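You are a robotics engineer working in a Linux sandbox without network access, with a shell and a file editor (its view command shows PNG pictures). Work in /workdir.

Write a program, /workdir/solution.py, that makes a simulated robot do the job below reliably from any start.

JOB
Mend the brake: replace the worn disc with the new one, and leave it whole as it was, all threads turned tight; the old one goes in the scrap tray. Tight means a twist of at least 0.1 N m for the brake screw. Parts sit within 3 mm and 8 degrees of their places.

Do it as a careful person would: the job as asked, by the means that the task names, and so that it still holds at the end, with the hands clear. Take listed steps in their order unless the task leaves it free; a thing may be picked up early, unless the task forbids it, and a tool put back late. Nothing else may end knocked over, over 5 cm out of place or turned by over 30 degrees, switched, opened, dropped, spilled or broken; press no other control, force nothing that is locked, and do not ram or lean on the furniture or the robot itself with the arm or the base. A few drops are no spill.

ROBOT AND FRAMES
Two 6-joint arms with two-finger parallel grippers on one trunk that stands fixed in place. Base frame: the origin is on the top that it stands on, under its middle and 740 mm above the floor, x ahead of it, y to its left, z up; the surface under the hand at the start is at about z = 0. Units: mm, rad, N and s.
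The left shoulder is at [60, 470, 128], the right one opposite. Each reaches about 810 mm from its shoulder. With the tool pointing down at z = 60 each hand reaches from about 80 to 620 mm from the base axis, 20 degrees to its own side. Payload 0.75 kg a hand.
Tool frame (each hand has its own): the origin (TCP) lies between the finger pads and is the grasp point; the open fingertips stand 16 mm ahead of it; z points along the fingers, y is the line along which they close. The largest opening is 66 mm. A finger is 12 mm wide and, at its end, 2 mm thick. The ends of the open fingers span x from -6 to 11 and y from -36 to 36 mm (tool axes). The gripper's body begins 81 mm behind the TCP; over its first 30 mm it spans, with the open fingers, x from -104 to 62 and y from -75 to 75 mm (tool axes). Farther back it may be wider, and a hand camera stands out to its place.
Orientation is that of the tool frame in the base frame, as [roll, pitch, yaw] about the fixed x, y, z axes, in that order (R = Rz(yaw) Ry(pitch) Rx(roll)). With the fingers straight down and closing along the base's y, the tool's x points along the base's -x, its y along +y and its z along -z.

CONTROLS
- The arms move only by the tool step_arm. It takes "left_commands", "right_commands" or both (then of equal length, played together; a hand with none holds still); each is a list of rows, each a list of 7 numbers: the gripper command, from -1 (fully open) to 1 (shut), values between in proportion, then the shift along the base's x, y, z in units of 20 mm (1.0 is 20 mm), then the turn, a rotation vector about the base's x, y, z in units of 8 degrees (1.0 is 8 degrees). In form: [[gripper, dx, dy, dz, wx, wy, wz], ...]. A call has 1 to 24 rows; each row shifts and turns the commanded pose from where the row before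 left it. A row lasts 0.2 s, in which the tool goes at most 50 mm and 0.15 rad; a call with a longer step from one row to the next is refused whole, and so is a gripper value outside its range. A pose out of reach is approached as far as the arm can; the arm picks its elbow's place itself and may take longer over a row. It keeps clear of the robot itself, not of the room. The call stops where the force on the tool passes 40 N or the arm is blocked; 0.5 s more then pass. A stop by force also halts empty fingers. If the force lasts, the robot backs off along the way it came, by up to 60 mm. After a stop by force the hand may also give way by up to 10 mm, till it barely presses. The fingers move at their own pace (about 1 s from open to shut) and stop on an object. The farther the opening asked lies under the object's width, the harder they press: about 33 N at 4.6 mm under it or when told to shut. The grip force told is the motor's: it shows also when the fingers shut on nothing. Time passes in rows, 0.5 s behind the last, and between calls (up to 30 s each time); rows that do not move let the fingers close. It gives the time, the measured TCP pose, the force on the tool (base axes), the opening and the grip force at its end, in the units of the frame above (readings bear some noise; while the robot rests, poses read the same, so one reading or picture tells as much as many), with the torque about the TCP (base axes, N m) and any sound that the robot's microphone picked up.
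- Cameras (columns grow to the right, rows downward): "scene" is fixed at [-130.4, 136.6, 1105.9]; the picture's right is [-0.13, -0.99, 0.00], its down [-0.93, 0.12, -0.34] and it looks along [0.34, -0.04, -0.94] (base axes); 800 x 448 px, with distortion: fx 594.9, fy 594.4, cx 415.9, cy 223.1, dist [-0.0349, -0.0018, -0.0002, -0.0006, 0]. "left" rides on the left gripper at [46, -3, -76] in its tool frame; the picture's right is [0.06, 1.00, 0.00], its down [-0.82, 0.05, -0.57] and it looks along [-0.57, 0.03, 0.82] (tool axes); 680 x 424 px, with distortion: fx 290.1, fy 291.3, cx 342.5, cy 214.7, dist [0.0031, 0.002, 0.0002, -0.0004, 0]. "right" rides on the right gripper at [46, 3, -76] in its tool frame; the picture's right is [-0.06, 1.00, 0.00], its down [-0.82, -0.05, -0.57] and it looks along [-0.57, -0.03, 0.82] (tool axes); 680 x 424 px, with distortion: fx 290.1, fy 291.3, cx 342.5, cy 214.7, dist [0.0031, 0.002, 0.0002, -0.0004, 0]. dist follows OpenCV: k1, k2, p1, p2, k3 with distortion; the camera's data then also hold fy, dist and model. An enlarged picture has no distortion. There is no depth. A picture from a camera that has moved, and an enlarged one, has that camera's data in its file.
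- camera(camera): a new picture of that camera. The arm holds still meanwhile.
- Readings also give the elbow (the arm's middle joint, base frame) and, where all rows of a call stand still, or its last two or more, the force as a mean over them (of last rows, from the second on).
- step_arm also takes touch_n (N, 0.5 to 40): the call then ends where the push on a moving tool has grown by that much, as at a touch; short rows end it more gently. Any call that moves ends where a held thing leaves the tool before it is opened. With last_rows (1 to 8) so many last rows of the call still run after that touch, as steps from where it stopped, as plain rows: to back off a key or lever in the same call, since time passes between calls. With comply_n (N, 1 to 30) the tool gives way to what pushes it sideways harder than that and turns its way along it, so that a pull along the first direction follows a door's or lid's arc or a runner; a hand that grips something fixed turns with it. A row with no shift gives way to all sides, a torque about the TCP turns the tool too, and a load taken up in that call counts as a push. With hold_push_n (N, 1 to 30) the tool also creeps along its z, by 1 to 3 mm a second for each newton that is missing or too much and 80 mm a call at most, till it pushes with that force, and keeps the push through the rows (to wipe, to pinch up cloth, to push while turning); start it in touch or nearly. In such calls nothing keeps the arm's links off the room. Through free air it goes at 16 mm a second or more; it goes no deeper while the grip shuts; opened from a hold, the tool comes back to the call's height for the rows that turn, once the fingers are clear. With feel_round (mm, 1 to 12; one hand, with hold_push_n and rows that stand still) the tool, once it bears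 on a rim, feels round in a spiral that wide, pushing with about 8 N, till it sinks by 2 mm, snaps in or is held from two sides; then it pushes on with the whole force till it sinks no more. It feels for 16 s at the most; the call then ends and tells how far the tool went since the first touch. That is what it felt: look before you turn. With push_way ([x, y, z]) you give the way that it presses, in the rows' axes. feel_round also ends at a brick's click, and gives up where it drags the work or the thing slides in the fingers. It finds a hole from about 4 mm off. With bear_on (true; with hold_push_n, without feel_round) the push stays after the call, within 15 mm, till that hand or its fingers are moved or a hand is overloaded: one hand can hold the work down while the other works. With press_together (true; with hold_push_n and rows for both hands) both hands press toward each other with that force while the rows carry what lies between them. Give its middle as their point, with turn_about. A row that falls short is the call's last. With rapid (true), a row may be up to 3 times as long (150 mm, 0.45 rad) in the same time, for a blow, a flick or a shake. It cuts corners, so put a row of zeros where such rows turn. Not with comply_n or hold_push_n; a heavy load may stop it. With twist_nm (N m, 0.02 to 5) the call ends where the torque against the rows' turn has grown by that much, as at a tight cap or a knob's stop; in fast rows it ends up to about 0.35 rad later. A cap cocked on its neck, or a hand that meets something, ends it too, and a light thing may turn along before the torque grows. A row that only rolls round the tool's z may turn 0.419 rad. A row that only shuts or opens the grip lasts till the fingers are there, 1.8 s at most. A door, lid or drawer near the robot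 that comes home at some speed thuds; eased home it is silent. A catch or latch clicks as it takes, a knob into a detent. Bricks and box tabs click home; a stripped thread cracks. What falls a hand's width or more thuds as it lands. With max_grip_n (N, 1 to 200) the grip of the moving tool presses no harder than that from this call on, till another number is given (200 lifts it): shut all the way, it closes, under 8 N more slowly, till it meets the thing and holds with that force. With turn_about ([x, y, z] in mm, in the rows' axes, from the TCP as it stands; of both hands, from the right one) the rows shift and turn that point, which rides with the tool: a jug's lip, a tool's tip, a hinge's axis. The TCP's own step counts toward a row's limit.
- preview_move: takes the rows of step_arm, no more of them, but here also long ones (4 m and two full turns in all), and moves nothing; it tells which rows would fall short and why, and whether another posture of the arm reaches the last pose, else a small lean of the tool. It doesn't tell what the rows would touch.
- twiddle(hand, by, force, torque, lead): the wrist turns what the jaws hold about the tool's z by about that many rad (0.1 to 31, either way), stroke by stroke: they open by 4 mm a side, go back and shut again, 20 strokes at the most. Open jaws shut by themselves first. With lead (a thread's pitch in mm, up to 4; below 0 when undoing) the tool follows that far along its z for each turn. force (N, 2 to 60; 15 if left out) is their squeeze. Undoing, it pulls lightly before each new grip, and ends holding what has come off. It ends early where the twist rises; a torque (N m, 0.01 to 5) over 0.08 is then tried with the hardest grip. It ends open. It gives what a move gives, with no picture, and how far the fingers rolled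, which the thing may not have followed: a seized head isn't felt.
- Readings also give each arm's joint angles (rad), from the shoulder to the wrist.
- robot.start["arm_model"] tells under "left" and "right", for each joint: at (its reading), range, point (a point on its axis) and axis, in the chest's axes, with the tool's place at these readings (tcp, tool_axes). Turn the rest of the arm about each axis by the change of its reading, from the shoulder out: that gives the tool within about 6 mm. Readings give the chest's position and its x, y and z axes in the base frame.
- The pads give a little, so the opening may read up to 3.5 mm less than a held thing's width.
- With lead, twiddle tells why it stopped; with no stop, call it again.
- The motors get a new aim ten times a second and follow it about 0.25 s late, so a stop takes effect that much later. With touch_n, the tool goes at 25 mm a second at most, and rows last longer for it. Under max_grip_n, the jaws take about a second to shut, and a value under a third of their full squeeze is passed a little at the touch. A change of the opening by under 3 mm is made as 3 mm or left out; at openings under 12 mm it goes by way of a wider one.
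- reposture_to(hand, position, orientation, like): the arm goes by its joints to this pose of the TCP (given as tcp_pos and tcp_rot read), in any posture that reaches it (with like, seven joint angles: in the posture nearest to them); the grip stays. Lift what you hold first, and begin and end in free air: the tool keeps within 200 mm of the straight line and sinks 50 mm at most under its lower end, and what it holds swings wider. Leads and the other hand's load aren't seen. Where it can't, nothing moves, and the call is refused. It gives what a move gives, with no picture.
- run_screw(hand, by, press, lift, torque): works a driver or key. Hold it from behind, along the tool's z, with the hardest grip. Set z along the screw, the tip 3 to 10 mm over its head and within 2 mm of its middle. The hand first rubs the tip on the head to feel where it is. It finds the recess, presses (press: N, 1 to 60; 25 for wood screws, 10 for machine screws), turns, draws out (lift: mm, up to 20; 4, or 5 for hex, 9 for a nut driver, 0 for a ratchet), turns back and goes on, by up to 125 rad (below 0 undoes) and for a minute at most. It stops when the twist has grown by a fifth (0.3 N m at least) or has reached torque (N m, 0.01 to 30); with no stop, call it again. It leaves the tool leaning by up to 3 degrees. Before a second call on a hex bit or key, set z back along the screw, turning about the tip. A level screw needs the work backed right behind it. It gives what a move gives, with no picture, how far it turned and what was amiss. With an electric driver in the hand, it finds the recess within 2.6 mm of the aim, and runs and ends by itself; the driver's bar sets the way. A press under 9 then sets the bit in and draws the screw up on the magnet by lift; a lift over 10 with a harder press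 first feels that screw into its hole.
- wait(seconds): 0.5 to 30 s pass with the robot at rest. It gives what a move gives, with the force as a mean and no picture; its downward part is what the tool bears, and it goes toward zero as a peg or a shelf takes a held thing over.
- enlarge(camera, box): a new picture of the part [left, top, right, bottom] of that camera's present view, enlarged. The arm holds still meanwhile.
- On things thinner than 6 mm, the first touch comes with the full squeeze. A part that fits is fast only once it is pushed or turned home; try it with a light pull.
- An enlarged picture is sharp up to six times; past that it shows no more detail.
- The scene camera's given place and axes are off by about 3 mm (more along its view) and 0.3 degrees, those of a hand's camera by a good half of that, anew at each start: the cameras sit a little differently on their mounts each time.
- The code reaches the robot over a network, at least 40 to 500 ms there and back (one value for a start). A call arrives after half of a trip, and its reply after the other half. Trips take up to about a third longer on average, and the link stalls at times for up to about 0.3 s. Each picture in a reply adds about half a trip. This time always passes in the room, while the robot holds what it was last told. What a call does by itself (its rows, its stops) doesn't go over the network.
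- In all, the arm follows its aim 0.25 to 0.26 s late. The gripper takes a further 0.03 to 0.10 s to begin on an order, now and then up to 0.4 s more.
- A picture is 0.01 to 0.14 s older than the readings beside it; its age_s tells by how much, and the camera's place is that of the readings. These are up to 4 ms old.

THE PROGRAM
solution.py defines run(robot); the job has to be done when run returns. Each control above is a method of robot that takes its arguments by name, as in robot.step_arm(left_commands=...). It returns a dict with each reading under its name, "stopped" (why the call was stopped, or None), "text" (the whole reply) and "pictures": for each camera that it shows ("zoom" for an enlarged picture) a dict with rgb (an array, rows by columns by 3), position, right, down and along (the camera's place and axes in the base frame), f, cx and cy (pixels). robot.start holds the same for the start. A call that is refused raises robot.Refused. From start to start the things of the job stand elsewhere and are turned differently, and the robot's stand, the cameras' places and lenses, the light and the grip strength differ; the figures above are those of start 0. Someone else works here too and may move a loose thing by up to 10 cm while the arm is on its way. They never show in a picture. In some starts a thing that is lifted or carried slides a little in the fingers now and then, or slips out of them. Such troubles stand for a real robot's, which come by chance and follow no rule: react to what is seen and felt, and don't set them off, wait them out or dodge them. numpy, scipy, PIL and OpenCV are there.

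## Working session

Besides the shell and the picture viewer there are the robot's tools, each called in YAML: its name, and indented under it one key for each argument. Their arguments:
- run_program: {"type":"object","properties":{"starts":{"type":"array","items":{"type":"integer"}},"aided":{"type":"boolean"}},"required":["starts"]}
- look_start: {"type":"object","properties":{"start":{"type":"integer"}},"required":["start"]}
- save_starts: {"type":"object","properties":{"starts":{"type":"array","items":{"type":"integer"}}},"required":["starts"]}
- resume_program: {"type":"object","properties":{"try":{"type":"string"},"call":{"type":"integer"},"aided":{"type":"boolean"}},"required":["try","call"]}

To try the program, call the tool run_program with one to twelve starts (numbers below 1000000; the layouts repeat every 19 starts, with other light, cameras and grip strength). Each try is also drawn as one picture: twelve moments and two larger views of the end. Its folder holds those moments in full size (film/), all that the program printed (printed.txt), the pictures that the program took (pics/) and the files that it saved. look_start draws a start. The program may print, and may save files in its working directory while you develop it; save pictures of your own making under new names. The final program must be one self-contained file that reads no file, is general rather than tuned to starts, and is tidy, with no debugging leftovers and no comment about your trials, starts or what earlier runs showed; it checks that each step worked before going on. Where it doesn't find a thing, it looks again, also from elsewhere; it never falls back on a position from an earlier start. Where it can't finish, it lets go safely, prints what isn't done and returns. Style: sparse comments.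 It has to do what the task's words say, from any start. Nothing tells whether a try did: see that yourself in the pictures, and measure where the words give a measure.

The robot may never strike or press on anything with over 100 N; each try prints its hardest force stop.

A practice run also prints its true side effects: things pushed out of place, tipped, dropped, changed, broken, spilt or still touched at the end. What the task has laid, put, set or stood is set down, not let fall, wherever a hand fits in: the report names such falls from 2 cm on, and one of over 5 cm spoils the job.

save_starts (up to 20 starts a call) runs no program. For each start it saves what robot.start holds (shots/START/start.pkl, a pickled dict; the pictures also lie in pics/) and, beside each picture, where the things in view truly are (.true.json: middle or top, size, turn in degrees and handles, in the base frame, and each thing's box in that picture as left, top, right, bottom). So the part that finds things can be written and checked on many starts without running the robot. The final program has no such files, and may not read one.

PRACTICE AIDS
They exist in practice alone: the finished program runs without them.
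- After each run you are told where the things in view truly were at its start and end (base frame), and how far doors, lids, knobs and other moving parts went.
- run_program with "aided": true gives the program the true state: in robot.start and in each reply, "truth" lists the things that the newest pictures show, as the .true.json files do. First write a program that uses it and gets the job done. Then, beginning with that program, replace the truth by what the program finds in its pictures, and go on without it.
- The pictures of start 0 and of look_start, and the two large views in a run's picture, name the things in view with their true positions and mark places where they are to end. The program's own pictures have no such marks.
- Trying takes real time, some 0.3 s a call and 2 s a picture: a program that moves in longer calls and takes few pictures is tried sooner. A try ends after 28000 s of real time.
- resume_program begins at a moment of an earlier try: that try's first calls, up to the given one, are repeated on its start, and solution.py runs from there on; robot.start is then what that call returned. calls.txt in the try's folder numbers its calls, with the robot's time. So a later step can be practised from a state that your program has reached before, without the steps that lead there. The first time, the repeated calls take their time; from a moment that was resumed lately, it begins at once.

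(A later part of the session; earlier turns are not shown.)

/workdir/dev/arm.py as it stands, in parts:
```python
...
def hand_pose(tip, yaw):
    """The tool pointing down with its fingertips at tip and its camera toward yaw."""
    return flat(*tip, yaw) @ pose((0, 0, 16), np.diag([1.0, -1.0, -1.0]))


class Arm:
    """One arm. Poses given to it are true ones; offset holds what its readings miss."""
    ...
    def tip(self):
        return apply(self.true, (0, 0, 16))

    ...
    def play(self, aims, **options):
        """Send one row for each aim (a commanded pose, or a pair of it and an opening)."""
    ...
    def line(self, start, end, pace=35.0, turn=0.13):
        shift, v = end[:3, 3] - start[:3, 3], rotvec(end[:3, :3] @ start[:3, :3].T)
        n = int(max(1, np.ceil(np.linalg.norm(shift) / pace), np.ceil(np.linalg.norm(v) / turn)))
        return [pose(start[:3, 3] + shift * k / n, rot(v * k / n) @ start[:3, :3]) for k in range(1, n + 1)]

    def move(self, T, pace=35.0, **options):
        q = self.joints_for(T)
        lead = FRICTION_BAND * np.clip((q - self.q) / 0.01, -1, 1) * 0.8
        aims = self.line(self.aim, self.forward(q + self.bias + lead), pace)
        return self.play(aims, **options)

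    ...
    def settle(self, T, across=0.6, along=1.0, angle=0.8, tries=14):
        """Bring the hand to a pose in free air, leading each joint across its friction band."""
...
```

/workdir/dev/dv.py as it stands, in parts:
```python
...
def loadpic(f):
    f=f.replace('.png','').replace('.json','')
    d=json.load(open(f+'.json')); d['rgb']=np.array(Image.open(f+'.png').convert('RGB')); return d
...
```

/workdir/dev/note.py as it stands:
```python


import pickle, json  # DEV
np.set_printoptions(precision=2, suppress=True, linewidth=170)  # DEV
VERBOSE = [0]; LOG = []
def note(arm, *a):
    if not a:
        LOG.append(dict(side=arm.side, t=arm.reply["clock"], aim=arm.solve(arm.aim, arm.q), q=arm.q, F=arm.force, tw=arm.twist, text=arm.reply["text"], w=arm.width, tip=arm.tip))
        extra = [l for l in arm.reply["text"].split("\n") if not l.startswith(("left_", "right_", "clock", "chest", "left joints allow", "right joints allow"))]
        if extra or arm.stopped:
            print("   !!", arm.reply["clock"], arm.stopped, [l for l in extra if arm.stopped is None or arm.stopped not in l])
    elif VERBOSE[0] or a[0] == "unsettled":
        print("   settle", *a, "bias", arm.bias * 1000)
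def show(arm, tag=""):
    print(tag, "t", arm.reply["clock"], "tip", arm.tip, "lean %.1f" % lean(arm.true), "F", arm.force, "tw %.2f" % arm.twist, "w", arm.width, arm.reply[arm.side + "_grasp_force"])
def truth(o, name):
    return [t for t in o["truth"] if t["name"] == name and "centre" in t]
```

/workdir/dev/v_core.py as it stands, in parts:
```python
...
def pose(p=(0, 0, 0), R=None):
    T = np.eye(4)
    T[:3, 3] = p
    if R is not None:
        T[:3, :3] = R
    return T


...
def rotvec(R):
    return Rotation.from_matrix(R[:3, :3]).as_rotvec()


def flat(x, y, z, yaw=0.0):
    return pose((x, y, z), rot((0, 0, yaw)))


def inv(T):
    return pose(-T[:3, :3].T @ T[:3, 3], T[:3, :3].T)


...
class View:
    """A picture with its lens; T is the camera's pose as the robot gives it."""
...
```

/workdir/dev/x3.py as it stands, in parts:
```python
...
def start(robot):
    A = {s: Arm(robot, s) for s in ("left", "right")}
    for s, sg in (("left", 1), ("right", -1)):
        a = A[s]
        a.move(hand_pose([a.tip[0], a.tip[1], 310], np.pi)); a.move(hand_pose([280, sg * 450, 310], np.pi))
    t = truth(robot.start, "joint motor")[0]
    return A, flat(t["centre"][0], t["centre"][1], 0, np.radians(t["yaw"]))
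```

View /workdir/pics/v.png

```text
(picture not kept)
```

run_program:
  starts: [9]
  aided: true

```text
start 9: the program ran to its end; ended at 89 s after 58 calls; force stops 0; side effects: none; picture: runs/009_start9/film.png
truly, at the start (base frame, mm): joint motor middle [171.0, -14.0, 52.0], turned -129.0 degrees; new disc middle [82.0, 196.0, 13.0], turned 149.0 degrees; pressure plate middle [171.0, -14.0, 88.0], turned -129.0 degrees; green magnet housing middle [171.0, -14.0, 102.0], turned -129.0 degrees; brake screw middle [192.0, 13.0, 96.0], turned -129.0 degrees; brake screw middle [149.0, -40.0, 96.0], turned -129.0 degrees; worn disc middle [171.0, -14.0, 80.0], turned -129.0 degrees; scrap tray top [132.0, -247.0, 4.0], turned -94.0 degrees; brake leaflet middle [446.0, -2.0, 133.0], turned -82.0 degrees; scrap tray middle [132.0, -247.0, 15.0], turned -94.0 degrees; cross screwdriver middle [224.0, 246.0, 24.0], turned -85.0 degrees; repair board middle [145.0, 239.0, 9.0], turned -85.0 degrees
truly, at the end (base frame, mm): joint motor middle [171.0, -14.0, 52.0], turned -129.0 degrees; new disc middle [82.0, 196.0, 13.0], turned 149.0 degrees; pressure plate middle [171.0, -14.0, 88.0], turned -129.0 degrees; green magnet housing middle [171.0, -14.0, 102.0], turned -129.0 degrees; brake screw middle [192.0, 13.0, 96.0], turned -129.0 degrees; brake screw middle [149.0, -40.0, 96.0], turned -129.0 degrees; worn disc middle [171.0, -14.0, 80.0], turned -129.0 degrees; scrap tray top [132.0, -247.0, 4.0], turned -94.0 degrees; brake leaflet middle [446.0, -2.0, 133.0], turned -82.0 degrees; scrap tray middle [132.0, -247.0, 15.0], turned -94.0 degrees; repair board middle [145.0, 239.0, 9.0], turned -85.0 degrees; cross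 screwdriver middle [224.0, 246.0, 24.0], turned -85.0 degrees; red hose plug middle [147.0, 692.0, 16.0], turned 0.0 degrees; green hose plug middle [106.0, 692.0, 16.0], turned 0.0 degrees
 -7.65  -1.01 -13.47  -3.43  15.16] [1.2 5.  1.8] -0.07
pic 1.8 [ 15.16  -7.59  -1.09 -14.38  -4.64  15.89] [1.2 5.  1.8] -0.07
x10 [  1.19  -0.02 -10.28 -14.85  -5.19   3.13] [-1.6 -6.6 -2. ] 0.08
zoom 1.7 [  3.43   0.55 -11.47 -14.44  -4.81   5.04] [-1.6 -6.6 -2. ] 0.08
wait [  2.11  -0.77  -7.76 -14.97  -5.98   4.05] [-2.05 -5.48 -1.91] 0.09
x-10 [ 12.2   -9.11   3.62 -12.72  -4.49  14.11] [0.8 5.4 2. ] -0.07
zoom 1.1 [ 15.38  -9.44   4.42 -14.43  -6.52  16.46] [0.8 5.4 2. ] -0.07
wait [ 11.5   -8.61   2.48 -14.47  -6.08  13.49] [1.37 3.45 1.14] -0.05
zero [ 11.35  -8.15   1.76 -14.47  -5.81  13.34] [1.1  2.77 1.05] -0.07
zero [ 11.14  -8.05   1.61 -14.47  -5.76  13.13] [1.16 2.65 1.1 ] -0.07
zero [ 10.93  -7.98   1.17 -14.47  -5.38  12.93] [1.09 2.38 1.05] -0.06
zero [ 10.78  -7.52   0.45 -14.47  -5.12  12.78] [1.12 2.65 0.79] -0.04
zero [ 10.78  -7.52   0.45 -14.47  -5.12  12.78] [1.16 2.12 0.35] -0.06
zero [ 10.57  -7.43   0.3  -14.47  -5.07  12.57] [0.72 1.95 0.42] -0.10
zero [ 10.83  -9.06   2.17 -15.34  -6.44  13.87] [0.69 1.88 0.53] -0.07
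zero [ 10.89  -8.69   1.6  -15.34  -6.23  13.92] [1.05 2.16 0.52] -0.04
zero [ 10.68  -8.62   1.15 -15.34  -5.85  13.72] [0.66 2.27 0.1 ] -0.07
zero [ 10.68  -8.62   1.15 -15.34  -5.85  13.72] [0.93 1.59 0.15] -0.08
15.397621870040894
tiny [ 10.42  -9.29   2.13 -15.21  -7.17  14.43] [0.96 1.56 0.39] -0.03
tiny [ 10.21  -9.19   2.05 -15.21  -7.18  14.23] [0.98 1.28 0.08] -0.04
tiny [ 10.21  -9.2    1.99 -15.21  -7.11  14.23] [0.85 1.74 0.27] -0.07
tiny [ 10.01  -9.1    1.9  -15.21  -7.12  14.02] [0.59 1.32 0.51] -0.09
tiny [ 10.01  -9.1    1.84 -15.21  -7.06  14.02] [0.73 1.44 0.47] -0.06
tiny [  9.8   -9.01   1.76 -15.21  -7.07  13.82] [0.66 1.44 0.57] -0.06
tiny [  9.85  -8.64   1.12 -15.21  -6.79  13.87] [0.42 1.08 0.29] -0.05
tiny [  9.85  -8.64   1.19 -15.21  -6.86  13.87] [0.56 1.11 0.24] -0.07
tiny [  9.54  -7.73  -0.31 -15.22  -6.27  13.57] [0.88 1.25 0.43] -0.02
tiny [  9.54  -7.72  -0.25 -15.22  -6.34  13.57] [0.58 1.11 0.04] -0.04
20.45811176300049
tiny12 [  9.13  -7.53  -0.48 -15.22  -6.29  13.15] [0.55 1.08 0.08] -0.05
tiny12 [  8.92  -7.42  -0.26 -15.22  -6.62  12.95] [0.48 0.95 0.17] -0.05
tiny12 [  8.71  -7.32  -0.35 -15.22  -6.63  12.74] [0.44 0.78 0.01] -0.04
tiny12 [  8.51  -7.23  -0.43 -15.22  -6.64  12.53] [0.45 0.53 0.06] -0.05
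tiny12 [  8.71  -7.27   0.38 -15.22  -7.41  12.73] [0.34 0.5  0.14] -0.05
tiny12 [  8.51  -7.17   0.29 -15.22  -7.42  12.53] [0.35 0.59 0.04] -0.04
35.34169554710388
```

```bash
cd /workdir; R=$(ls -d runs/* | tail -1); echo $R; cat $R/printed.txt | cut -c1-260 | head -34
```

```text
runs/009_start9
start [  4.86 -15.81  -5.31 -14.32  -1.07   7.88] [2.  8.7 0.5] 0.02
roll [  5.11 -16.17   5.04 -17.26 -25.98   1.18] [-1.2 -4.4 -1.2] 0.05
roll [  5.3  -15.47  -2.54 -19.48  -2.01  21.62] [2.  7.8 1.5] -0.10
roll [  4.5   -9.84 -17.94   1.    13.88   6.59] [2.3 8.5 1.2] -0.06
roll [ -1.35  -8.47 -13.88  14.78   0.78   4.61] [-0.7 -3.5 -3.3] -0.06
roll [ -1.51  -8.34 -12.64   8.89   8.23 -10.97] [1.8 4.5 0.7] 0.09
roll [  0.85  -9.82 -10.75 -14.    -5.51  -0.2 ] [-1.6 -3.2 -2.9] 0.06
x10 [  1.18   0.42 -13.64 -12.61  -3.98   2.03] [-2.5 -5.9 -1.1] 0.05
x-10 [ 12.47  -8.12  -0.6  -13.47  -3.36  14.44] [1.9 4.9 2. ] -0.07
x10 [  0.04   0.42 -15.28 -13.27   2.62   1.98] [-1.3 -3.  -0.4] 0.07
x-10 [ 13.15  -8.15  -2.23 -13.47  -1.71  15.13] [1.3 3.3 0.9] -0.09
x10 [  0.46   1.62 -13.82 -13.13  -1.03   2.36] [-1.9 -7.5 -2.4] 0.05
x-10 [ 11.6   -7.99   1.18 -13.47  -5.28  13.54] [1.2 5.  1.3] -0.07
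x10 [ -0.58   0.56 -11.84 -13.14  -1.95   1.31] [-1.9 -6.5 -3.1] 0.06
pic 3.1 [  3.06   0.98 -11.72 -13.94  -4.34   4.96] [-1.9 -6.5 -3.1] 0.06
x-10 [ 12.22  -8.31   1.02 -13.47  -4.8   14.16] [1.8 4.  1.8] -0.05
pic 3.4 [ 13.86  -8.2    0.85 -14.28  -6.07  15.33] [1.8 4.  1.8] -0.05
x10 [ -0.07  -0.5  -10.84 -13.14  -1.89   1.82] [-1.5 -5.9 -1.6] 0.04
pic 3.3 [  2.75   1.31 -13.82 -14.19  -2.06   4.36] [-1.5 -5.9 -1.6] 0.04
x-10 [ 13.2   -7.65  -1.01 -13.47  -3.43  15.16] [1.2 5.  1.8] -0.07
pic 1.8 [ 15.16  -7.59  -1.09 -14.38  -4.64  15.89] [1.2 5.  1.8] -0.07
x10 [  1.19  -0.02 -10.28 -14.85  -5.19   3.13] [-1.6 -6.6 -2. ] 0.08
zoom 1.7 [  3.43   0.55 -11.47 -14.44  -4.81   5.04] [-1.6 -6.6 -2. ] 0.08
wait [  2.11  -0.77  -7.76 -14.97  -5.98   4.05] [-2.05 -5.48 -1.91] 0.09
x-10 [ 12.2   -9.11   3.62 -12.72  -4.49  14.11] [0.8 5.4 2. ] -0.07
zoom 1.1 [ 15.38  -9.44   4.42 -14.43  -6.52  16.46] [0.8 5.4 2. ] -0.07
wait [ 11.5   -8.61   2.48 -14.47  -6.08  13.49] [1.37 3.45 1.14] -0.05
zero [ 11.35  -8.15   1.76 -14.47  -5.81  13.34] [1.1  2.77 1.05] -0.07
zero [ 11.14  -8.05   1.61 -14.47  -5.76  13.13] [1.16 2.65 1.1 ] -0.07
zero [ 10.93  -7.98   1.17 -14.47  -5.38  12.93] [1.09 2.38 1.05] -0.06
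zero [ 10.78  -7.52   0.45 -14.47  -5.12  12.78] [1.12 2.65 0.79] -0.04
zero [ 10.78  -7.52   0.45 -14.47  -5.12  12.78] [1.16 2.12 0.35] -0.06
zero [ 10.57  -7.43   0.3  -14.47  -5.07  12.57] [0.72 1.95 0.42] -0.10
zero [ 10.83  -9.06   2.17 -15.34  -6.44  13.87] [0.69 1.88 0.53] -0.07
```

```bash
cd /workdir; cat > dev/x4.py <<'EOF'
def run(robot):
    import time
    t0 = time.time()
    VERBOSE[0] = 1
    A = {s: Arm(robot, s) for s in ("left", "right")}
    for s, sg in (("left", 1), ("right", -1)):
        a = A[s]
        a.move(hand_pose([a.tip[0], a.tip[1], 310], np.pi)); a.move(hand_pose([280, sg * 450, 310], np.pi))
    a = A["right"]
    T = hand_pose([190, -10, 190], -1.7)
    a.move(T); a.settle(T)
    for d in (-1.0, 1.0, 1.0, -1.0):
        a.play(a.line(a.aim, a.aim @ flat(0, 0, 0, d)))
    for d in ([0, 0, 0], [3, 0, 0], [-3, 0, 0], [0, 3, 0], [0, -3, 0], [0, 0, 5], [0, 0, -5], [0, 0, -20]):
        a.settle(pose(d) @ T)
    pickle.dump(LOG, open("log.pkl", "wb"))
    print("real", time.time() - t0)
EOF
cat dev/v_core.py dev/arm.py dev/note.py dev/x3.py dev/x4.py > solution.py
cat > dev/t4.py <<'EOF'
from dv import *
from v_core import *
for h in ('left','right'):
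  L=[]
  for s in range(19):
    d=pickle.load(open(f'/workdir/shots/{s}/start.pkl','rb'))
    read=pose(d[h+'_tcp_pos'],Rotation.from_euler('xyz',d[h+'_tcp_rot']).as_matrix())
    m=inv(read)@View(d['pictures'][h]).T
    p=d['pictures'][h]
    L.append(np.r_[m[:3,3],np.degrees(rotvec(m)),p['f'],p['fy'],p['cx'],p['cy']])
  print(np.mean(L,0),np.std(L,0))
EOF
python3 dev/t4.py
```

```text
[ 46.51  -2.68 -75.65 -28.09 -26.45  83.65 290.1  291.3  342.5  214.7 ] [0.71 0.95 0.17 0.04 0.06 0.08 0.   0.   0.   0.  ]
[ 46.52   2.73 -76.69 -26.89 -28.54  90.21 290.1  291.3  342.5  214.7 ] [0.82 0.71 0.18 0.06 0.05 0.08 0.   0.   0.   0.  ]
```

run_program:
  starts: [9,1,2,4,6,7]

```text
start 9: the program ran to its end; ended at 55 s after 45 calls; force stops 0; side effects: none; picture: runs/010_start9/film.png
truly, at the start (base frame, mm): joint motor middle [171.0, -14.0, 52.0], turned -129.0 degrees; new disc middle [82.0, 196.0, 13.0], turned 149.0 degrees; pressure plate middle [171.0, -14.0, 88.0], turned -129.0 degrees; green magnet housing middle [171.0, -14.0, 102.0], turned -129.0 degrees; brake screw middle [192.0, 13.0, 96.0], turned -129.0 degrees; brake screw middle [149.0, -40.0, 96.0], turned -129.0 degrees; worn disc middle [171.0, -14.0, 80.0], turned -129.0 degrees; scrap tray top [132.0, -247.0, 4.0], turned -94.0 degrees; brake leaflet middle [446.0, -2.0, 133.0], turned -82.0 degrees; scrap tray middle [132.0, -247.0, 15.0], turned -94.0 degrees; cross screwdriver middle [224.0, 246.0, 24.0], turned -85.0 degrees; repair board middle [145.0, 239.0, 9.0], turned -85.0 degrees
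truly, at the end (base frame, mm): joint motor middle [171.0, -14.0, 52.0], turned -129.0 degrees; new disc middle [82.0, 196.0, 13.0], turned 149.0 degrees; pressure plate middle [171.0, -14.0, 88.0], turned -129.0 degrees; green magnet housing middle [171.0, -14.0, 102.0], turned -129.0 degrees; brake screw middle [192.0, 13.0, 96.0], turned -129.0 degrees; brake screw middle [149.0, -40.0, 96.0], turned -129.0 degrees; worn disc middle [171.0, -14.0, 80.0], turned -129.0 degrees; scrap tray top [132.0, -247.0, 4.0], turned -94.0 degrees; brake leaflet middle [446.0, -2.0, 133.0], turned -82.0 degrees; scrap tray middle [132.0, -247.0, 15.0], turned -94.0 degrees; repair board middle [145.0, 239.0, 9.0], turned -85.0 degrees; cross screwdriver middle [224.0, 246.0, 24.0], turned -85.0 degrees; red hose plug middle [147.0, 692.0, 16.0], turned 0.0 degrees; green hose plug middle [106.0, 692.0, 16.0], turned 0.0 degrees
   settle 5 [-0.41 -0.1   0.8 ] [0.   0.02 0.11] bias [  4.7   -3.09  -1.15 -11.24  -4.86   3.5 ]
   settle 4 [ 0.01 -0.52 -0.7 ] [-0.43  0.67 -0.11] bias [  4.76  -5.39  -2.01 -13.17  -2.56   4.96]
   settle 4 [-0.28 -0.53  0.6 ] [-0.46 -0.44 -0.12] bias [  6.93  -8.53   1.81 -15.45  -6.04   7.48]
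   settle 4 [-0.42 -0.35 -0.2 ] [0.18 0.07 0.11] bias [  6.97  -8.68   3.17 -14.77  -5.92   8.01]
   settle 3 [-0.06 -0.23 -0.6 ] [ 0.25  0.58 -0.  ] bias [  6.88 -10.97  -0.86 -14.27  -5.89   8.07]
   settle 4 [-0.21  0.07  0.6 ] [-0.11  0.05  0.  ] bias [  6.97 -10.5   -6.88 -13.98  -1.68   8.29]
   settle 5 [ 0.29  0.02 -0.9 ] [ 0.07 -0.33  0.  ] bias [  6.89 -11.85  -2.82 -13.96  -2.84   8.01]
   settle 6 [-0.05 -0.46 -0.4 ] [-0.2  -0.18 -0.  ] bias [  6.84  -9.92  -2.63 -14.89  -1.39   8.06]
   settle 1 [-0.01  0.22 -0.3 ] [ 0.07 -0.33  0.  ] bias [  7.1   -9.41  -3.48 -15.26  -0.09   8.37]
real 114.73760175704956

start 1: the program ran to its end; ended at 53 s after 49 calls; force stops 0; side effects: none; picture: runs/010_start1/film.png
truly, at the start (base frame, mm): joint motor middle [253.0, -59.0, 52.0], turned -100.0 degrees; new disc middle [9.0, 98.0, 10.0], turned -153.0 degrees; pressure plate middle [253.0, -59.0, 88.0], turned -100.0 degrees; green magnet housing middle [253.0, -59.0, 102.0], turned -100.0 degrees; brake screw middle [259.0, -26.0, 96.0], turned -100.0 degrees; brake screw middle [248.0, -93.0, 96.0], turned -100.0 degrees; scrap tray top [133.0, -247.0, 4.0], turned -110.0 degrees; brake leaflet middle [470.0, 19.0, 133.0], turned -83.0 degrees; cross screwdriver middle [205.0, 253.0, 24.0], turned -78.0 degrees; scrap tray middle [133.0, -247.0, 15.0], turned -110.0 degrees; repair board middle [127.0, 236.0, 9.0], turned -78.0 degrees
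truly, at the end (base frame, mm): joint motor middle [253.0, -59.0, 52.0], turned -100.0 degrees; new disc middle [9.0, 98.0, 10.0], turned -153.0 degrees; pressure plate middle [253.0, -59.0, 88.0], turned -100.0 degrees; green magnet housing middle [253.0, -59.0, 102.0], turned -100.0 degrees; brake screw middle [259.0, -26.0, 96.0], turned -100.0 degrees; worn disc middle [253.0, -59.0, 80.0], turned -100.0 degrees; scrap tray top [133.0, -247.0, 4.0], turned -110.0 degrees; brake leaflet middle [470.0, 19.0, 133.0], turned -83.0 degrees; scrap tray middle [133.0, -247.0, 15.0], turned -110.0 degrees; repair board middle [127.0, 236.0, 9.0], turned -78.0 degrees; cross screwdriver middle [205.0, 253.0, 24.0], turned -78.0 degrees; red hose plug middle [147.0, 692.0, 16.0], turned 0.0 degrees; green hose plug middle [106.0, 692.0, 16.0], turned 0.0 degrees
   settle 9 [ 0.09 -0.19 -0.  ] [-0.32 -0.69 -0.  ] bias [  4.32  -6.57  -3.74 -17.2   -3.97   5.28]
   settle 7 [ 0.11 -0.16 -0.  ] [-0.21 -0.76 -0.29] bias [  4.48  -5.88 -10.46 -17.66  -3.45   5.49]
   settle 4 [ 0.44  0.36 -0.3 ] [-0.13 -0.13  0.11] bias [  4.71  -5.75 -10.35 -18.41  -3.32   4.59]
   settle 2 [-0.29  0.15 -0.7 ] [ 0.18 -0.4   0.  ] bias [  5.8   -6.03  -9.51 -17.34  -7.98   5.37]
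   settle 3 [ 0.17 -0.23  0.5 ] [-0.1   0.11  0.23] bias [  5.78  -6.54 -12.9  -17.32  -3.92   4.02]
   settle 8 [-0.33 -0.1  -0.5 ] [ 0.35  0.45 -0.  ] bias [  6.04  -9.02  -3.54 -15.67  -3.96   5.72]
   settle 4 [ 0.22  0.46 -0.2 ] [0.21 0.3  0.17] bias [  5.74  -9.12  -4.62 -16.72  -5.7    3.55]
   settle 2 [ 0.15 -0.01  0.8 ] [ 0.31  0.17 -0.  ] bias [  5.93  -9.82  -6.08 -19.01  -3.76   4.72]
   settle 1 [-0.21  0.33 -0.7 ] [0.45 0.38 0.11] bias [  5.63  -8.92  -7.3  -17.75  -2.31   3.81]
real 106.56200313568115

start 2: the program ran to its end; ended at 41 s after 40 calls; force stops 0; side effects: none; picture: runs/010_start2/film.png
truly, at the start (base frame, mm): joint motor middle [189.0, -62.0, 52.0], turned -55.0 degrees; pressure plate middle [189.0, -62.0, 88.0], turned -55.0 degrees; green magnet housing middle [189.0, -62.0, 102.0], turned -55.0 degrees; brake screw middle [170.0, -34.0, 96.0], turned -55.0 degrees; brake screw middle [208.0, -89.0, 96.0], turned -55.0 degrees; worn disc middle [189.0, -62.0, 80.0], turned -55.0 degrees; scrap tray top [137.0, -269.0, 4.0], turned -99.0 degrees; cross screwdriver middle [231.0, 270.0, 24.0], turned -74.0 degrees; scrap tray middle [137.0, -269.0, 15.0], turned -99.0 degrees; repair board middle [154.0, 248.0, 9.0], turned -74.0 degrees
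truly, at the end (base frame, mm): joint motor middle [189.0, -62.0, 52.0], turned -55.0 degrees; new disc middle [77.0, 192.0, 13.0], turned -90.0 degrees; pressure plate middle [189.0, -62.0, 88.0], turned -55.0 degrees; green magnet housing middle [189.0, -62.0, 102.0], turned -55.0 degrees; brake screw middle [170.0, -34.0, 96.0], turned -55.0 degrees; brake screw middle [208.0, -89.0, 96.0], turned -55.0 degrees; worn disc middle [189.0, -62.0, 80.0], turned -55.0 degrees; scrap tray top [137.0, -269.0, 4.0], turned -99.0 degrees; brake leaflet middle [472.0, 24.0, 133.0], turned -80.0 degrees; repair board middle [154.0, 248.0, 9.0], turned -74.0 degrees; scrap tray middle [137.0, -269.0, 15.0], turned -99.0 degrees; cross screwdriver middle [231.0, 270.0, 24.0], turned -74.0 degrees; red hose plug middle [147.0, 692.0, 16.0], turned 0.0 degrees; green hose plug middle [106.0, 692.0, 16.0], turned 0.0 degrees
   settle 3 [0.28 0.26 0.7 ] [ 0.21 -0.64 -0.17] bias [  7.03  -4.62 -10.67  -8.92   2.86   4.92]
   settle 4 [ 0.02 -0.41  0.4 ] [ 0.32  0.28 -0.29] bias [  6.96 -11.59  -5.75  -9.87  -1.02   4.18]
   settle 3 [-0.   -0.55  0.6 ] [ 0.16  0.36 -0.  ] bias [  3.02 -11.96  -5.37 -12.42   0.26   4.41]
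   settle 1 [ 0.57 -0.05  0.5 ] [ 0.18  0.47 -0.06] bias [  1.96 -10.54  -8.52 -11.84   2.03   3.94]
   settle 2 [-0.42  0.12  0.6 ] [-0.27 -0.29  0.11] bias [  3.3  -11.95  -9.26 -13.79   1.92   3.51]
   settle 8 [-0.41 -0.27 -0.2 ] [0.12 0.02 0.11] bias [  3.3  -11.36  -9.92 -12.64  -0.71   6.02]
   settle 5 [ 0.28 -0.06  0.2 ] [-0.21 -0.3  -0.17] bias [  3.34 -10.21  -5.65 -14.56  -0.53   5.27]
   settle 3 [-0.01 -0.21  0.2 ] [-0.04 -0.32 -0.23] bias [  3.43 -10.04  -8.47 -13.48   0.71   5.87]
   settle 2 [-0.23  0.07 -0.1 ] [ 0.26 -0.24  0.06] bias [  3.24  -9.96  -6.85 -12.67   1.35   3.09]
real 92.96243071556091

start 4: the program ran to its end; ended at 71 s after 67 calls; force stops 0; side effects: none; picture: runs/010_start4/film.png
truly, at the start (base frame, mm): joint motor middle [125.0, 18.0, 52.0], turned -95.0 degrees; new disc middle [-32.0, 234.0, 13.0], turned 162.0 degrees; pressure plate middle [125.0, 18.0, 88.0], turned -95.0 degrees; green magnet housing middle [125.0, 18.0, 102.0], turned -95.0 degrees; brake screw middle [128.0, 52.0, 96.0], turned -95.0 degrees; brake screw middle [122.0, -16.0, 96.0], turned -95.0 degrees; scrap tray top [12.0, -242.0, 4.0], turned -110.0 degrees; brake leaflet middle [379.0, 23.0, 133.0], turned -94.0 degrees; cross screwdriver middle [103.0, 225.0, 24.0], turned -102.0 degrees; scrap tray middle [12.0, -242.0, 15.0], turned -110.0 degrees; repair board middle [25.0, 242.0, 9.0], turned -102.0 degrees
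truly, at the end (base frame, mm): joint motor middle [125.0, 18.0, 52.0], turned -95.0 degrees; new disc middle [-32.0, 234.0, 13.0], turned 162.0 degrees; pressure plate middle [125.0, 18.0, 88.0], turned -95.0 degrees; green magnet housing middle [125.0, 18.0, 102.0], turned -95.0 degrees; brake screw middle [128.0, 52.0, 96.0], turned -95.0 degrees; brake screw middle [122.0, -16.0, 96.0], turned -95.0 degrees; scrap tray top [12.0, -242.0, 4.0], turned -110.0 degrees; brake leaflet middle [379.0, 23.0, 133.0], turned -94.0 degrees; cross screwdriver middle [103.0, 225.0, 24.0], turned -102.0 degrees; scrap tray middle [12.0, -242.0, 15.0], turned -110.0 degrees; repair board middle [25.0, 242.0, 9.0], turned -102.0 degrees
   settle 11 [-0.23  0.53  0.3 ] [ 0.09 -0.62 -0.11] bias [  6.45  -8.74  -3.73 -13.5   -2.39   4.6 ]
   settle 10 [ 0.11  0.83 -1.2 ] [ 0.12 -0.4   0.  ] bias [  6.24  -8.66  -2.15 -13.65  -5.38   3.9 ]
   settle 10 [-0.01  0.28 -0.3 ] [-0.06  0.39  0.  ] bias [  6.36  -8.41   4.45 -16.77  -9.66   4.41]
   settle 2 [-0.4   0.14 -0.  ] [ 0.5   0.72 -0.29] bias [  4.88  -8.8    4.75 -14.95  -9.71   4.78]
   settle 2 [0.41 0.32 0.8 ] [ 0.07 -0.39 -0.11] bias [  5.95  -9.28  -0.6  -16.06  -9.94   4.66]
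   settle 2 [-0.35 -0.06 -0.8 ] [-0.21  0.18  0.  ] bias [  6.26  -8.51   0.07 -14.43  -3.52   4.63]
   settle 5 [-0.3  -0.07  0.2 ] [0.12 0.01 0.23] bias [  5.89 -10.01  -2.34 -11.94  -2.68   1.71]
   settle 12 [-0.61 -0.33  0.2 ] [-0.11  0.05  0.11] bias [  6.09  -5.63  -4.45 -14.93  -4.17   8.37]
   settle 4 [-0.13  0.57 -0.2 ] [ 0.26 -0.24  0.17] bias [  6.38  -5.35   2.17 -14.22  -6.06   6.3 ]
real 165.75057554244995

start 6: the program ran to its end; ended at 70 s after 71 calls; force stops 0; side effects: none; picture: runs/010_start6/film.png
truly, at the start (base frame, mm): joint motor middle [230.0, 48.0, 52.0], turned 139.0 degrees; new disc middle [227.0, -175.0, 13.0], turned -97.0 degrees; pressure plate middle [230.0, 48.0, 88.0], turned 139.0 degrees; green magnet housing middle [230.0, 48.0, 102.0], turned 139.0 degrees; brake screw middle [256.0, 26.0, 96.0], turned 139.0 degrees; brake screw middle [204.0, 70.0, 96.0], turned 139.0 degrees; worn disc middle [230.0, 48.0, 80.0], turned 139.0 degrees; scrap tray top [172.0, 226.0, 4.0], turned 83.0 degrees; repair board middle [163.0, -236.0, 9.0], turned 69.0 degrees; scrap tray middle [172.0, 226.0, 15.0], turned 83.0 degrees; cross screwdriver middle [88.0, -208.0, 24.0], turned 69.0 degrees
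truly, at the end (base frame, mm): joint motor middle [230.0, 48.0, 52.0], turned 139.0 degrees; new disc middle [227.0, -175.0, 13.0], turned -97.0 degrees; pressure plate middle [230.0, 48.0, 88.0], turned 139.0 degrees; green magnet housing middle [230.0, 48.0, 102.0], turned 139.0 degrees; brake screw middle [256.0, 26.0, 96.0], turned 139.0 degrees; brake screw middle [204.0, 70.0, 96.0], turned 139.0 degrees; worn disc middle [230.0, 48.0, 80.0], turned 139.0 degrees; scrap tray top [172.0, 226.0, 4.0], turned 83.0 degrees; cross screwdriver middle [88.0, -208.0, 24.0], turned 69.0 degrees; repair board middle [163.0, -236.0, 9.0], turned 69.0 degrees; scrap tray middle [172.0, 226.0, 15.0], turned 83.0 degrees; brake leaflet middle [-173.0, 11.0, 133.0], turned 94.0 degrees
   settle 12 [-0.13  0.33  0.7 ] [ 0.09 -0.62 -0.06] bias [  4.26 -10.9   17.69 -22.41 -19.31   8.54]
   settle 11 [ 0.88  0.26 -0.3 ] [-0.13 -1.   -0.  ] bias [  4.6  -12.98  10.27 -24.44 -19.56   7.84]
   settle 3 [ 0.11 -0.18  0.6 ] [-0.3  -0.05 -0.  ] bias [  4.75 -12.71  12.89 -23.24 -19.66   8.  ]
   settle 11 [ 0.42  0.84 -0.8 ] [ 0.13 -0.8   0.  ] bias [  7.22 -12.36  13.03 -24.09 -20.02  10.07]
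   settle 9 [-0.49 -0.08 -0.  ] [-0.3  -0.05 -0.  ] bias [  7.48  -9.51  13.08 -22.21 -23.06  12.02]
   settle 8 [ 0.28  0.37 -0.7 ] [0.24 0.06 0.17] bias [  7.51 -11.35  10.1  -22.66 -19.79   8.12]
   settle 2 [-0.08 -0.33 -0.7 ] [-0.13 -0.08 -0.11] bias [  7.64 -11.39  10.84 -25.1  -22.29  11.02]
   settle 5 [ 0.28  0.15 -0.  ] [ 0.19 -0.29 -0.11] bias [  7.79 -11.    10.35 -24.37 -21.3    8.85]
   settle 1 [ 0.2 -0.1  0.7] [ 0.36 -0.37  0.  ] bias [  7.87 -11.02   9.24 -24.54 -19.47   8.97]
real 161.68581819534302

start 7: the program ran to its end; ended at 68 s after 61 calls; force stops 0; side effects: none; picture: runs/010_start7/film.png
truly, at the start (base frame, mm): joint motor middle [144.0, 2.0, 52.0], turned -140.0 degrees; new disc middle [39.0, 188.0, 13.0], turned 161.0 degrees; pressure plate middle [144.0, 2.0, 88.0], turned -140.0 degrees; green magnet housing middle [144.0, 2.0, 102.0], turned -140.0 degrees; brake screw middle [170.0, 24.0, 96.0], turned -140.0 degrees; brake screw middle [118.0, -19.0, 96.0], turned -140.0 degrees; worn disc middle [144.0, 2.0, 80.0], turned -140.0 degrees; brake leaflet middle [398.0, -69.0, 133.0], turned -94.0 degrees; cross screwdriver middle [181.0, 246.0, 24.0], turned -81.0 degrees; repair board middle [102.0, 233.0, 9.0], turned -81.0 degrees
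truly, at the end (base frame, mm): joint motor middle [144.0, 2.0, 52.0], turned -140.0 degrees; new disc middle [39.0, 188.0, 13.0], turned 161.0 degrees; pressure plate middle [144.0, 2.0, 88.0], turned -140.0 degrees; green magnet housing middle [144.0, 2.0, 102.0], turned -140.0 degrees; brake screw middle [170.0, 24.0, 96.0], turned -140.0 degrees; brake screw middle [118.0, -19.0, 96.0], turned -140.0 degrees; worn disc middle [144.0, 2.0, 80.0], turned -140.0 degrees; brake leaflet middle [398.0, -69.0, 133.0], turned -94.0 degrees; cross screwdriver middle [181.0, 246.0, 24.0], turned -81.0 degrees; repair board middle [102.0, 233.0, 9.0], turned -81.0 degrees; scrap tray middle [61.0, -293.0, 15.0], turned -82.0 degrees
   settle 7 [ 0.36 -0.2   0.7 ] [-0.36 -0.56 -0.  ] bias [ 0.68 -3.35 -6.57 -5.06  2.44  3.75]
   settle 2 [-0.21  0.26  0.1 ] [-0.5  -0.32 -0.  ] bias [ 0.81 -3.36 -8.13 -3.05  3.25  4.1 ]
   settle 1 [-0.02 -0.31  0.3 ] [-0.75  0.42  0.12] bias [ 0.89 -2.88 -9.1  -3.43  5.82  3.86]
   settle 8 [0.4  0.24 0.4 ] [-0.23  0.01 -0.  ] bias [  1.52  -2.95 -13.45  -4.98   8.53   4.91]
   settle 8 [-0.03 -0.1  -0.7 ] [ 0.35  0.45 -0.12] bias [  1.66  -5.58 -11.37  -3.05   4.87   5.  ]
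   settle 12 [-0.02 -0.29  0.9 ] [-0.33 -0.28 -0.  ] bias [  2.88  -3.49 -14.75  -4.2    8.14   5.84]
   settle 6 [ 0.26  0.05 -0.4 ] [-0.19 -0.59 -0.06] bias [  2.85  -4.92 -13.19  -4.83   4.78   3.65]
   settle 7 [ 0.38 -0.22 -0.7 ] [-0.09 -0.66 -0.  ] bias [  2.83  -4.49 -16.21  -5.2    8.59   4.11]
   settle 1 [-0.42  0.16  0.2 ] [ 0.21 -0.64  0.12] bias [  3.15  -4.4  -16.77  -5.53   9.86   4.01]
real 160.34608483314514
```

```bash
cd /workdir; cat > dev/t4.py <<'EOF'
from dv import *
from v_core import *
for h in ('left','right'):
  L=[]
  for s in range(19):
    d=pickle.load(open(f'/workdir/shots/{s}/start.pkl','rb'))
    read=pose(d[h+'_tcp_pos'],Rotation.from_euler('xyz',d[h+'_tcp_rot']).as_matrix())
    m=inv(read)@View(d['pictures'][h]).T
    L.append(m)
    if h=='right': print(s,m[:3,3],np.array(d['arm_model'][h]['tcp'])+[0,0,128]-read[:3,3],d['pictures'][h]['age_s'])
M=pose(np.mean([m[:3,3] for m in L],0),Rotation.from_matrix([m[:3,:3] for m in L]).mean().as_matrix())
for n,p in (('000',[323.3,-265.8,273.9]),('009',[171.5,-57.7,219.0]),('011',[171.6,-19.7,158.9]),('071',[167.9,-53.3,143.7]),('074',[172.7,-18.1,138.5])):
    T=View(loadpic(f'/workdir/runs/005_start9/pics/{n}_right')).T@inv(M)
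    print(n,T[:3,3]-p,T[:3,:3].T@(T[:3,3]-p))
EOF
python3 dev/t4.py; python3 - <<'EOF'
import pickle,numpy as np
np.set_printoptions(precision=1,suppress=True,linewidth=170)
L=pickle.load(open('/workdir/runs/010_start6/log.pkl','rb'))
for l in L[4:30]: print(l['t'],(l['aim']-l['q'])*1000,(l['q']-L[17]['q'])*1000,l['F'])
EOF
```

```text
0 [ 45.33   2.88 -76.71] [ 0.   0.1 -0.1] 0.044
1 [ 46.21   3.61 -77.11] [-0.1 -0.1  0.2] 0.055
2 [ 45.97   1.96 -76.69] [ 0.  -0.1  0.1] 0.124
3 [ 47.66   3.05 -76.72] [-0.1  0.   0. ] 0.079
4 [ 47.22   2.13 -76.49] [ 0.1  0.1 -0.1] 0.113
5 [ 46.53   3.45 -76.39] [-0.1 -0.3 -0.1] 0.024
6 [ 47.34   1.96 -76.69] [-0.1  0.  -0.1] 0.133
7 [ 47.42   1.87 -76.72] [-0.1 -0.1  0. ] 0.024
8 [ 45.48   3.18 -76.79] [ 0.  -0.1  0.1] 0.041
9 [ 45.47   3.21 -76.52] [ 0.  -0.3  0.1] 0.034
10 [ 46.76   1.93 -76.83] [ 0.1  0.  -0.1] 0.037
11 [ 45.71   3.44 -76.52] [-0.1 -0.1  0. ] 0.048
12 [ 45.75   3.72 -77.05] [ 0.  -0.1  0.1] 0.046
13 [ 46.49   1.47 -76.86] [-0.3 -0.1  0. ] 0.029
14 [ 47.61   2.04 -76.52] [-0.1  0.   0. ] 0.043
15 [ 47.63   2.5  -76.59] [-0.1  0.1 -0.1] 0.104
16 [ 47.44   2.47 -76.57] [0. 0. 0.] 0.037
17 [ 45.74   3.51 -76.79] [-0.3  0.1 -0.2] 0.045
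18 [ 46.06   3.51 -76.63] [0. 0. 0.] 0.039
000 [ 1.04  0.43 -0.2 ] [-1.04  0.43  0.18]
009 [0.84 0.68 0.01] [-0.82 -0.71 -0.03]
011 [ 0.55  1.09 -0.36] [-1.17 -0.35  0.34]
071 [ 0.75  0.48 -0.28] [-0.85 -0.28  0.26]
074 [ 0.61  0.7  -0.1 ] [ 0.02 -0.93  0.07]
9.8 [  8.9   1.1   5.4 -23.2 -22.6  -5.1] [  1.5  -6.4  22.9   9.2 -25.6 994.5] [-2.  -8.8 -4.2]
10.6 [ -0.2 -16.5   6.  -18.1 -19.6   1.9] [  1.7  -6.6  17.   12.1 -19.7 983.2] [-1.  -1.9 -3.3]
11.4 [  1.9  -3.5   8.2 -22.3 -20.7  12.2] [ -0.3  -5.8  10.6   9.8 -18.6 988.9] [-2.5 -7.3 -2.7]
12.2 [  1.6  -4.5  17.  -24.2 -25.9   6.1] [ -1.3  -4.2   8.1  10.  -18.6 987.9] [-0.5 -3.6 -1.8]
13.0 [  3.8 -27.1  29.9 -27.1 -29.    4.8] [ -4.3  -5.3  15.7  10.  -38.4 988.5] [1.9 9.3 3.1]
13.8 [ 13.   -8.7  14.5 -24.9 -20.5  13.4] [  0.3  -5.4  15.1 -10.9 -27.7 991.8] [-0.6 -6.3 -1.1]
14.7 [  4.3  -8.8  18.4 -21.7 -27.6  -0.4] [  0.4  -5.3  10.7   5.3 -23.  990.9] [-1.9 -4.1 -1.2]
15.6 [  3.8 -28.1  28.5 -24.  -28.2   3.5] [  1.   -9.5  24.4  -3.  -44.9 992.3] [ 2.  10.2  2.1]
16.4 [  4.2 -10.1  17.8 -21.5 -15.4   1.2] [  0.9 -11.3  26.    3.  -43.7 987.9] [1.6 5.5 1.7]
17.2 [  4.8 -10.6  17.1 -23.6 -16.9  14.9] [  0.3 -12.1  27.9  -4.7 -41.  987.5] [1.7 3.4 1. ]
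18.0 [  4.5 -11.6  19.7 -20.6 -26.9  14.1] [  0.2 -11.7  26.6   3.6 -34.8 990.3] [-0.7 -3.1 -1.8]
18.8 [  3.9 -11.1  17.9 -26.2 -20.3   8.3] [  0.6 -11.8  27.5   0.  -45.2 990.3] [0.7 3.7 1.3]
19.6 [  4.2 -10.1  15.8 -21.9 -15.7   9.3] [  0.7 -12.9  30.3  -0.7 -41.9 989.3] [0.8 3.6 1.1]
21.8 [  4.9 -23.5  46.7 -23.3 -58.3  -1.6] [0. 0. 0. 0. 0. 0.] [-1.4 -3.7 -0.3]
24.0 [  5.5 -25.   24.5 -22.6 -23.9  16.3] [ -0.6   1.9  21.5  -0.  -33.6 982.2] [2.7 8.6 1.4]
26.2 [  4.9 -14.2   6.9  -2.5  -4.2  10.8] [  -0.1   -8.5   38.6  -19.4  -53.5 1987.7] [2.8 9.8 2.1]
28.4 [  4.4  -8.1   5.5 -22.  -14.4  -3.6] [   0.5  -14.9   40.6   -0.7  -43.2 1002.1] [-1.1 -2.  -1.7]
29.2 [  4.6 -12.7  12.1 -24.7 -24.5  -0.4] [  0.2 -13.1  31.    1.7 -38.  993.1] [-1.8 -5.4 -3.7]
30.0 [  3.9 -10.   11.4 -23.8 -25.8   5.6] [  0.6 -14.6  29.2   2.4 -39.7 985.6] [-1.4 -2.2 -2. ]
30.8 [  4.6 -10.6  16.8 -26.6 -16.6  13.8] [  0.3 -15.   29.2  -0.9 -51.  991.8] [1.7 5.2 2.8]
31.7 [  4.4 -12.3  11.5 -23.3 -11.    0.6] [  0.2 -13.6  34.7  -0.6 -46.6 991.8] [0.3 3.1 0.1]
32.5 [  4.8 -10.6  11.7 -23.9 -24.6  -1.2] [ -0.2 -14.3  27.5   0.2 -30.5 991.6] [-1.9 -5.3 -3.1]
33.6 [  4.6 -10.5  16.3 -19.6 -19.2   2. ] [ -0.4 -14.9  34.8   2.  -49.  986.4] [0.9 4.4 2.6]
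34.4 [  4.8 -26.2  14.5 -25.6 -25.3  16.4] [ -0.7 -15.   33.9   4.2 -42.7 985.4] [-0.7 -0.8 -3.1]
35.2 [  4.4 -12.5   5.5 -23.  -18.8  10.7] [ -0.5 -15.5  33.4  -2.4 -44.7 993.9] [-1.1 -0.2 -1.5]
36.0 [  4.8 -13.9  12.8 -23.  -19.2   2.9] [ -0.7 -14.5  31.8   7.7 -50.7 987.6] [ 0.   2.1 -0.4]
```

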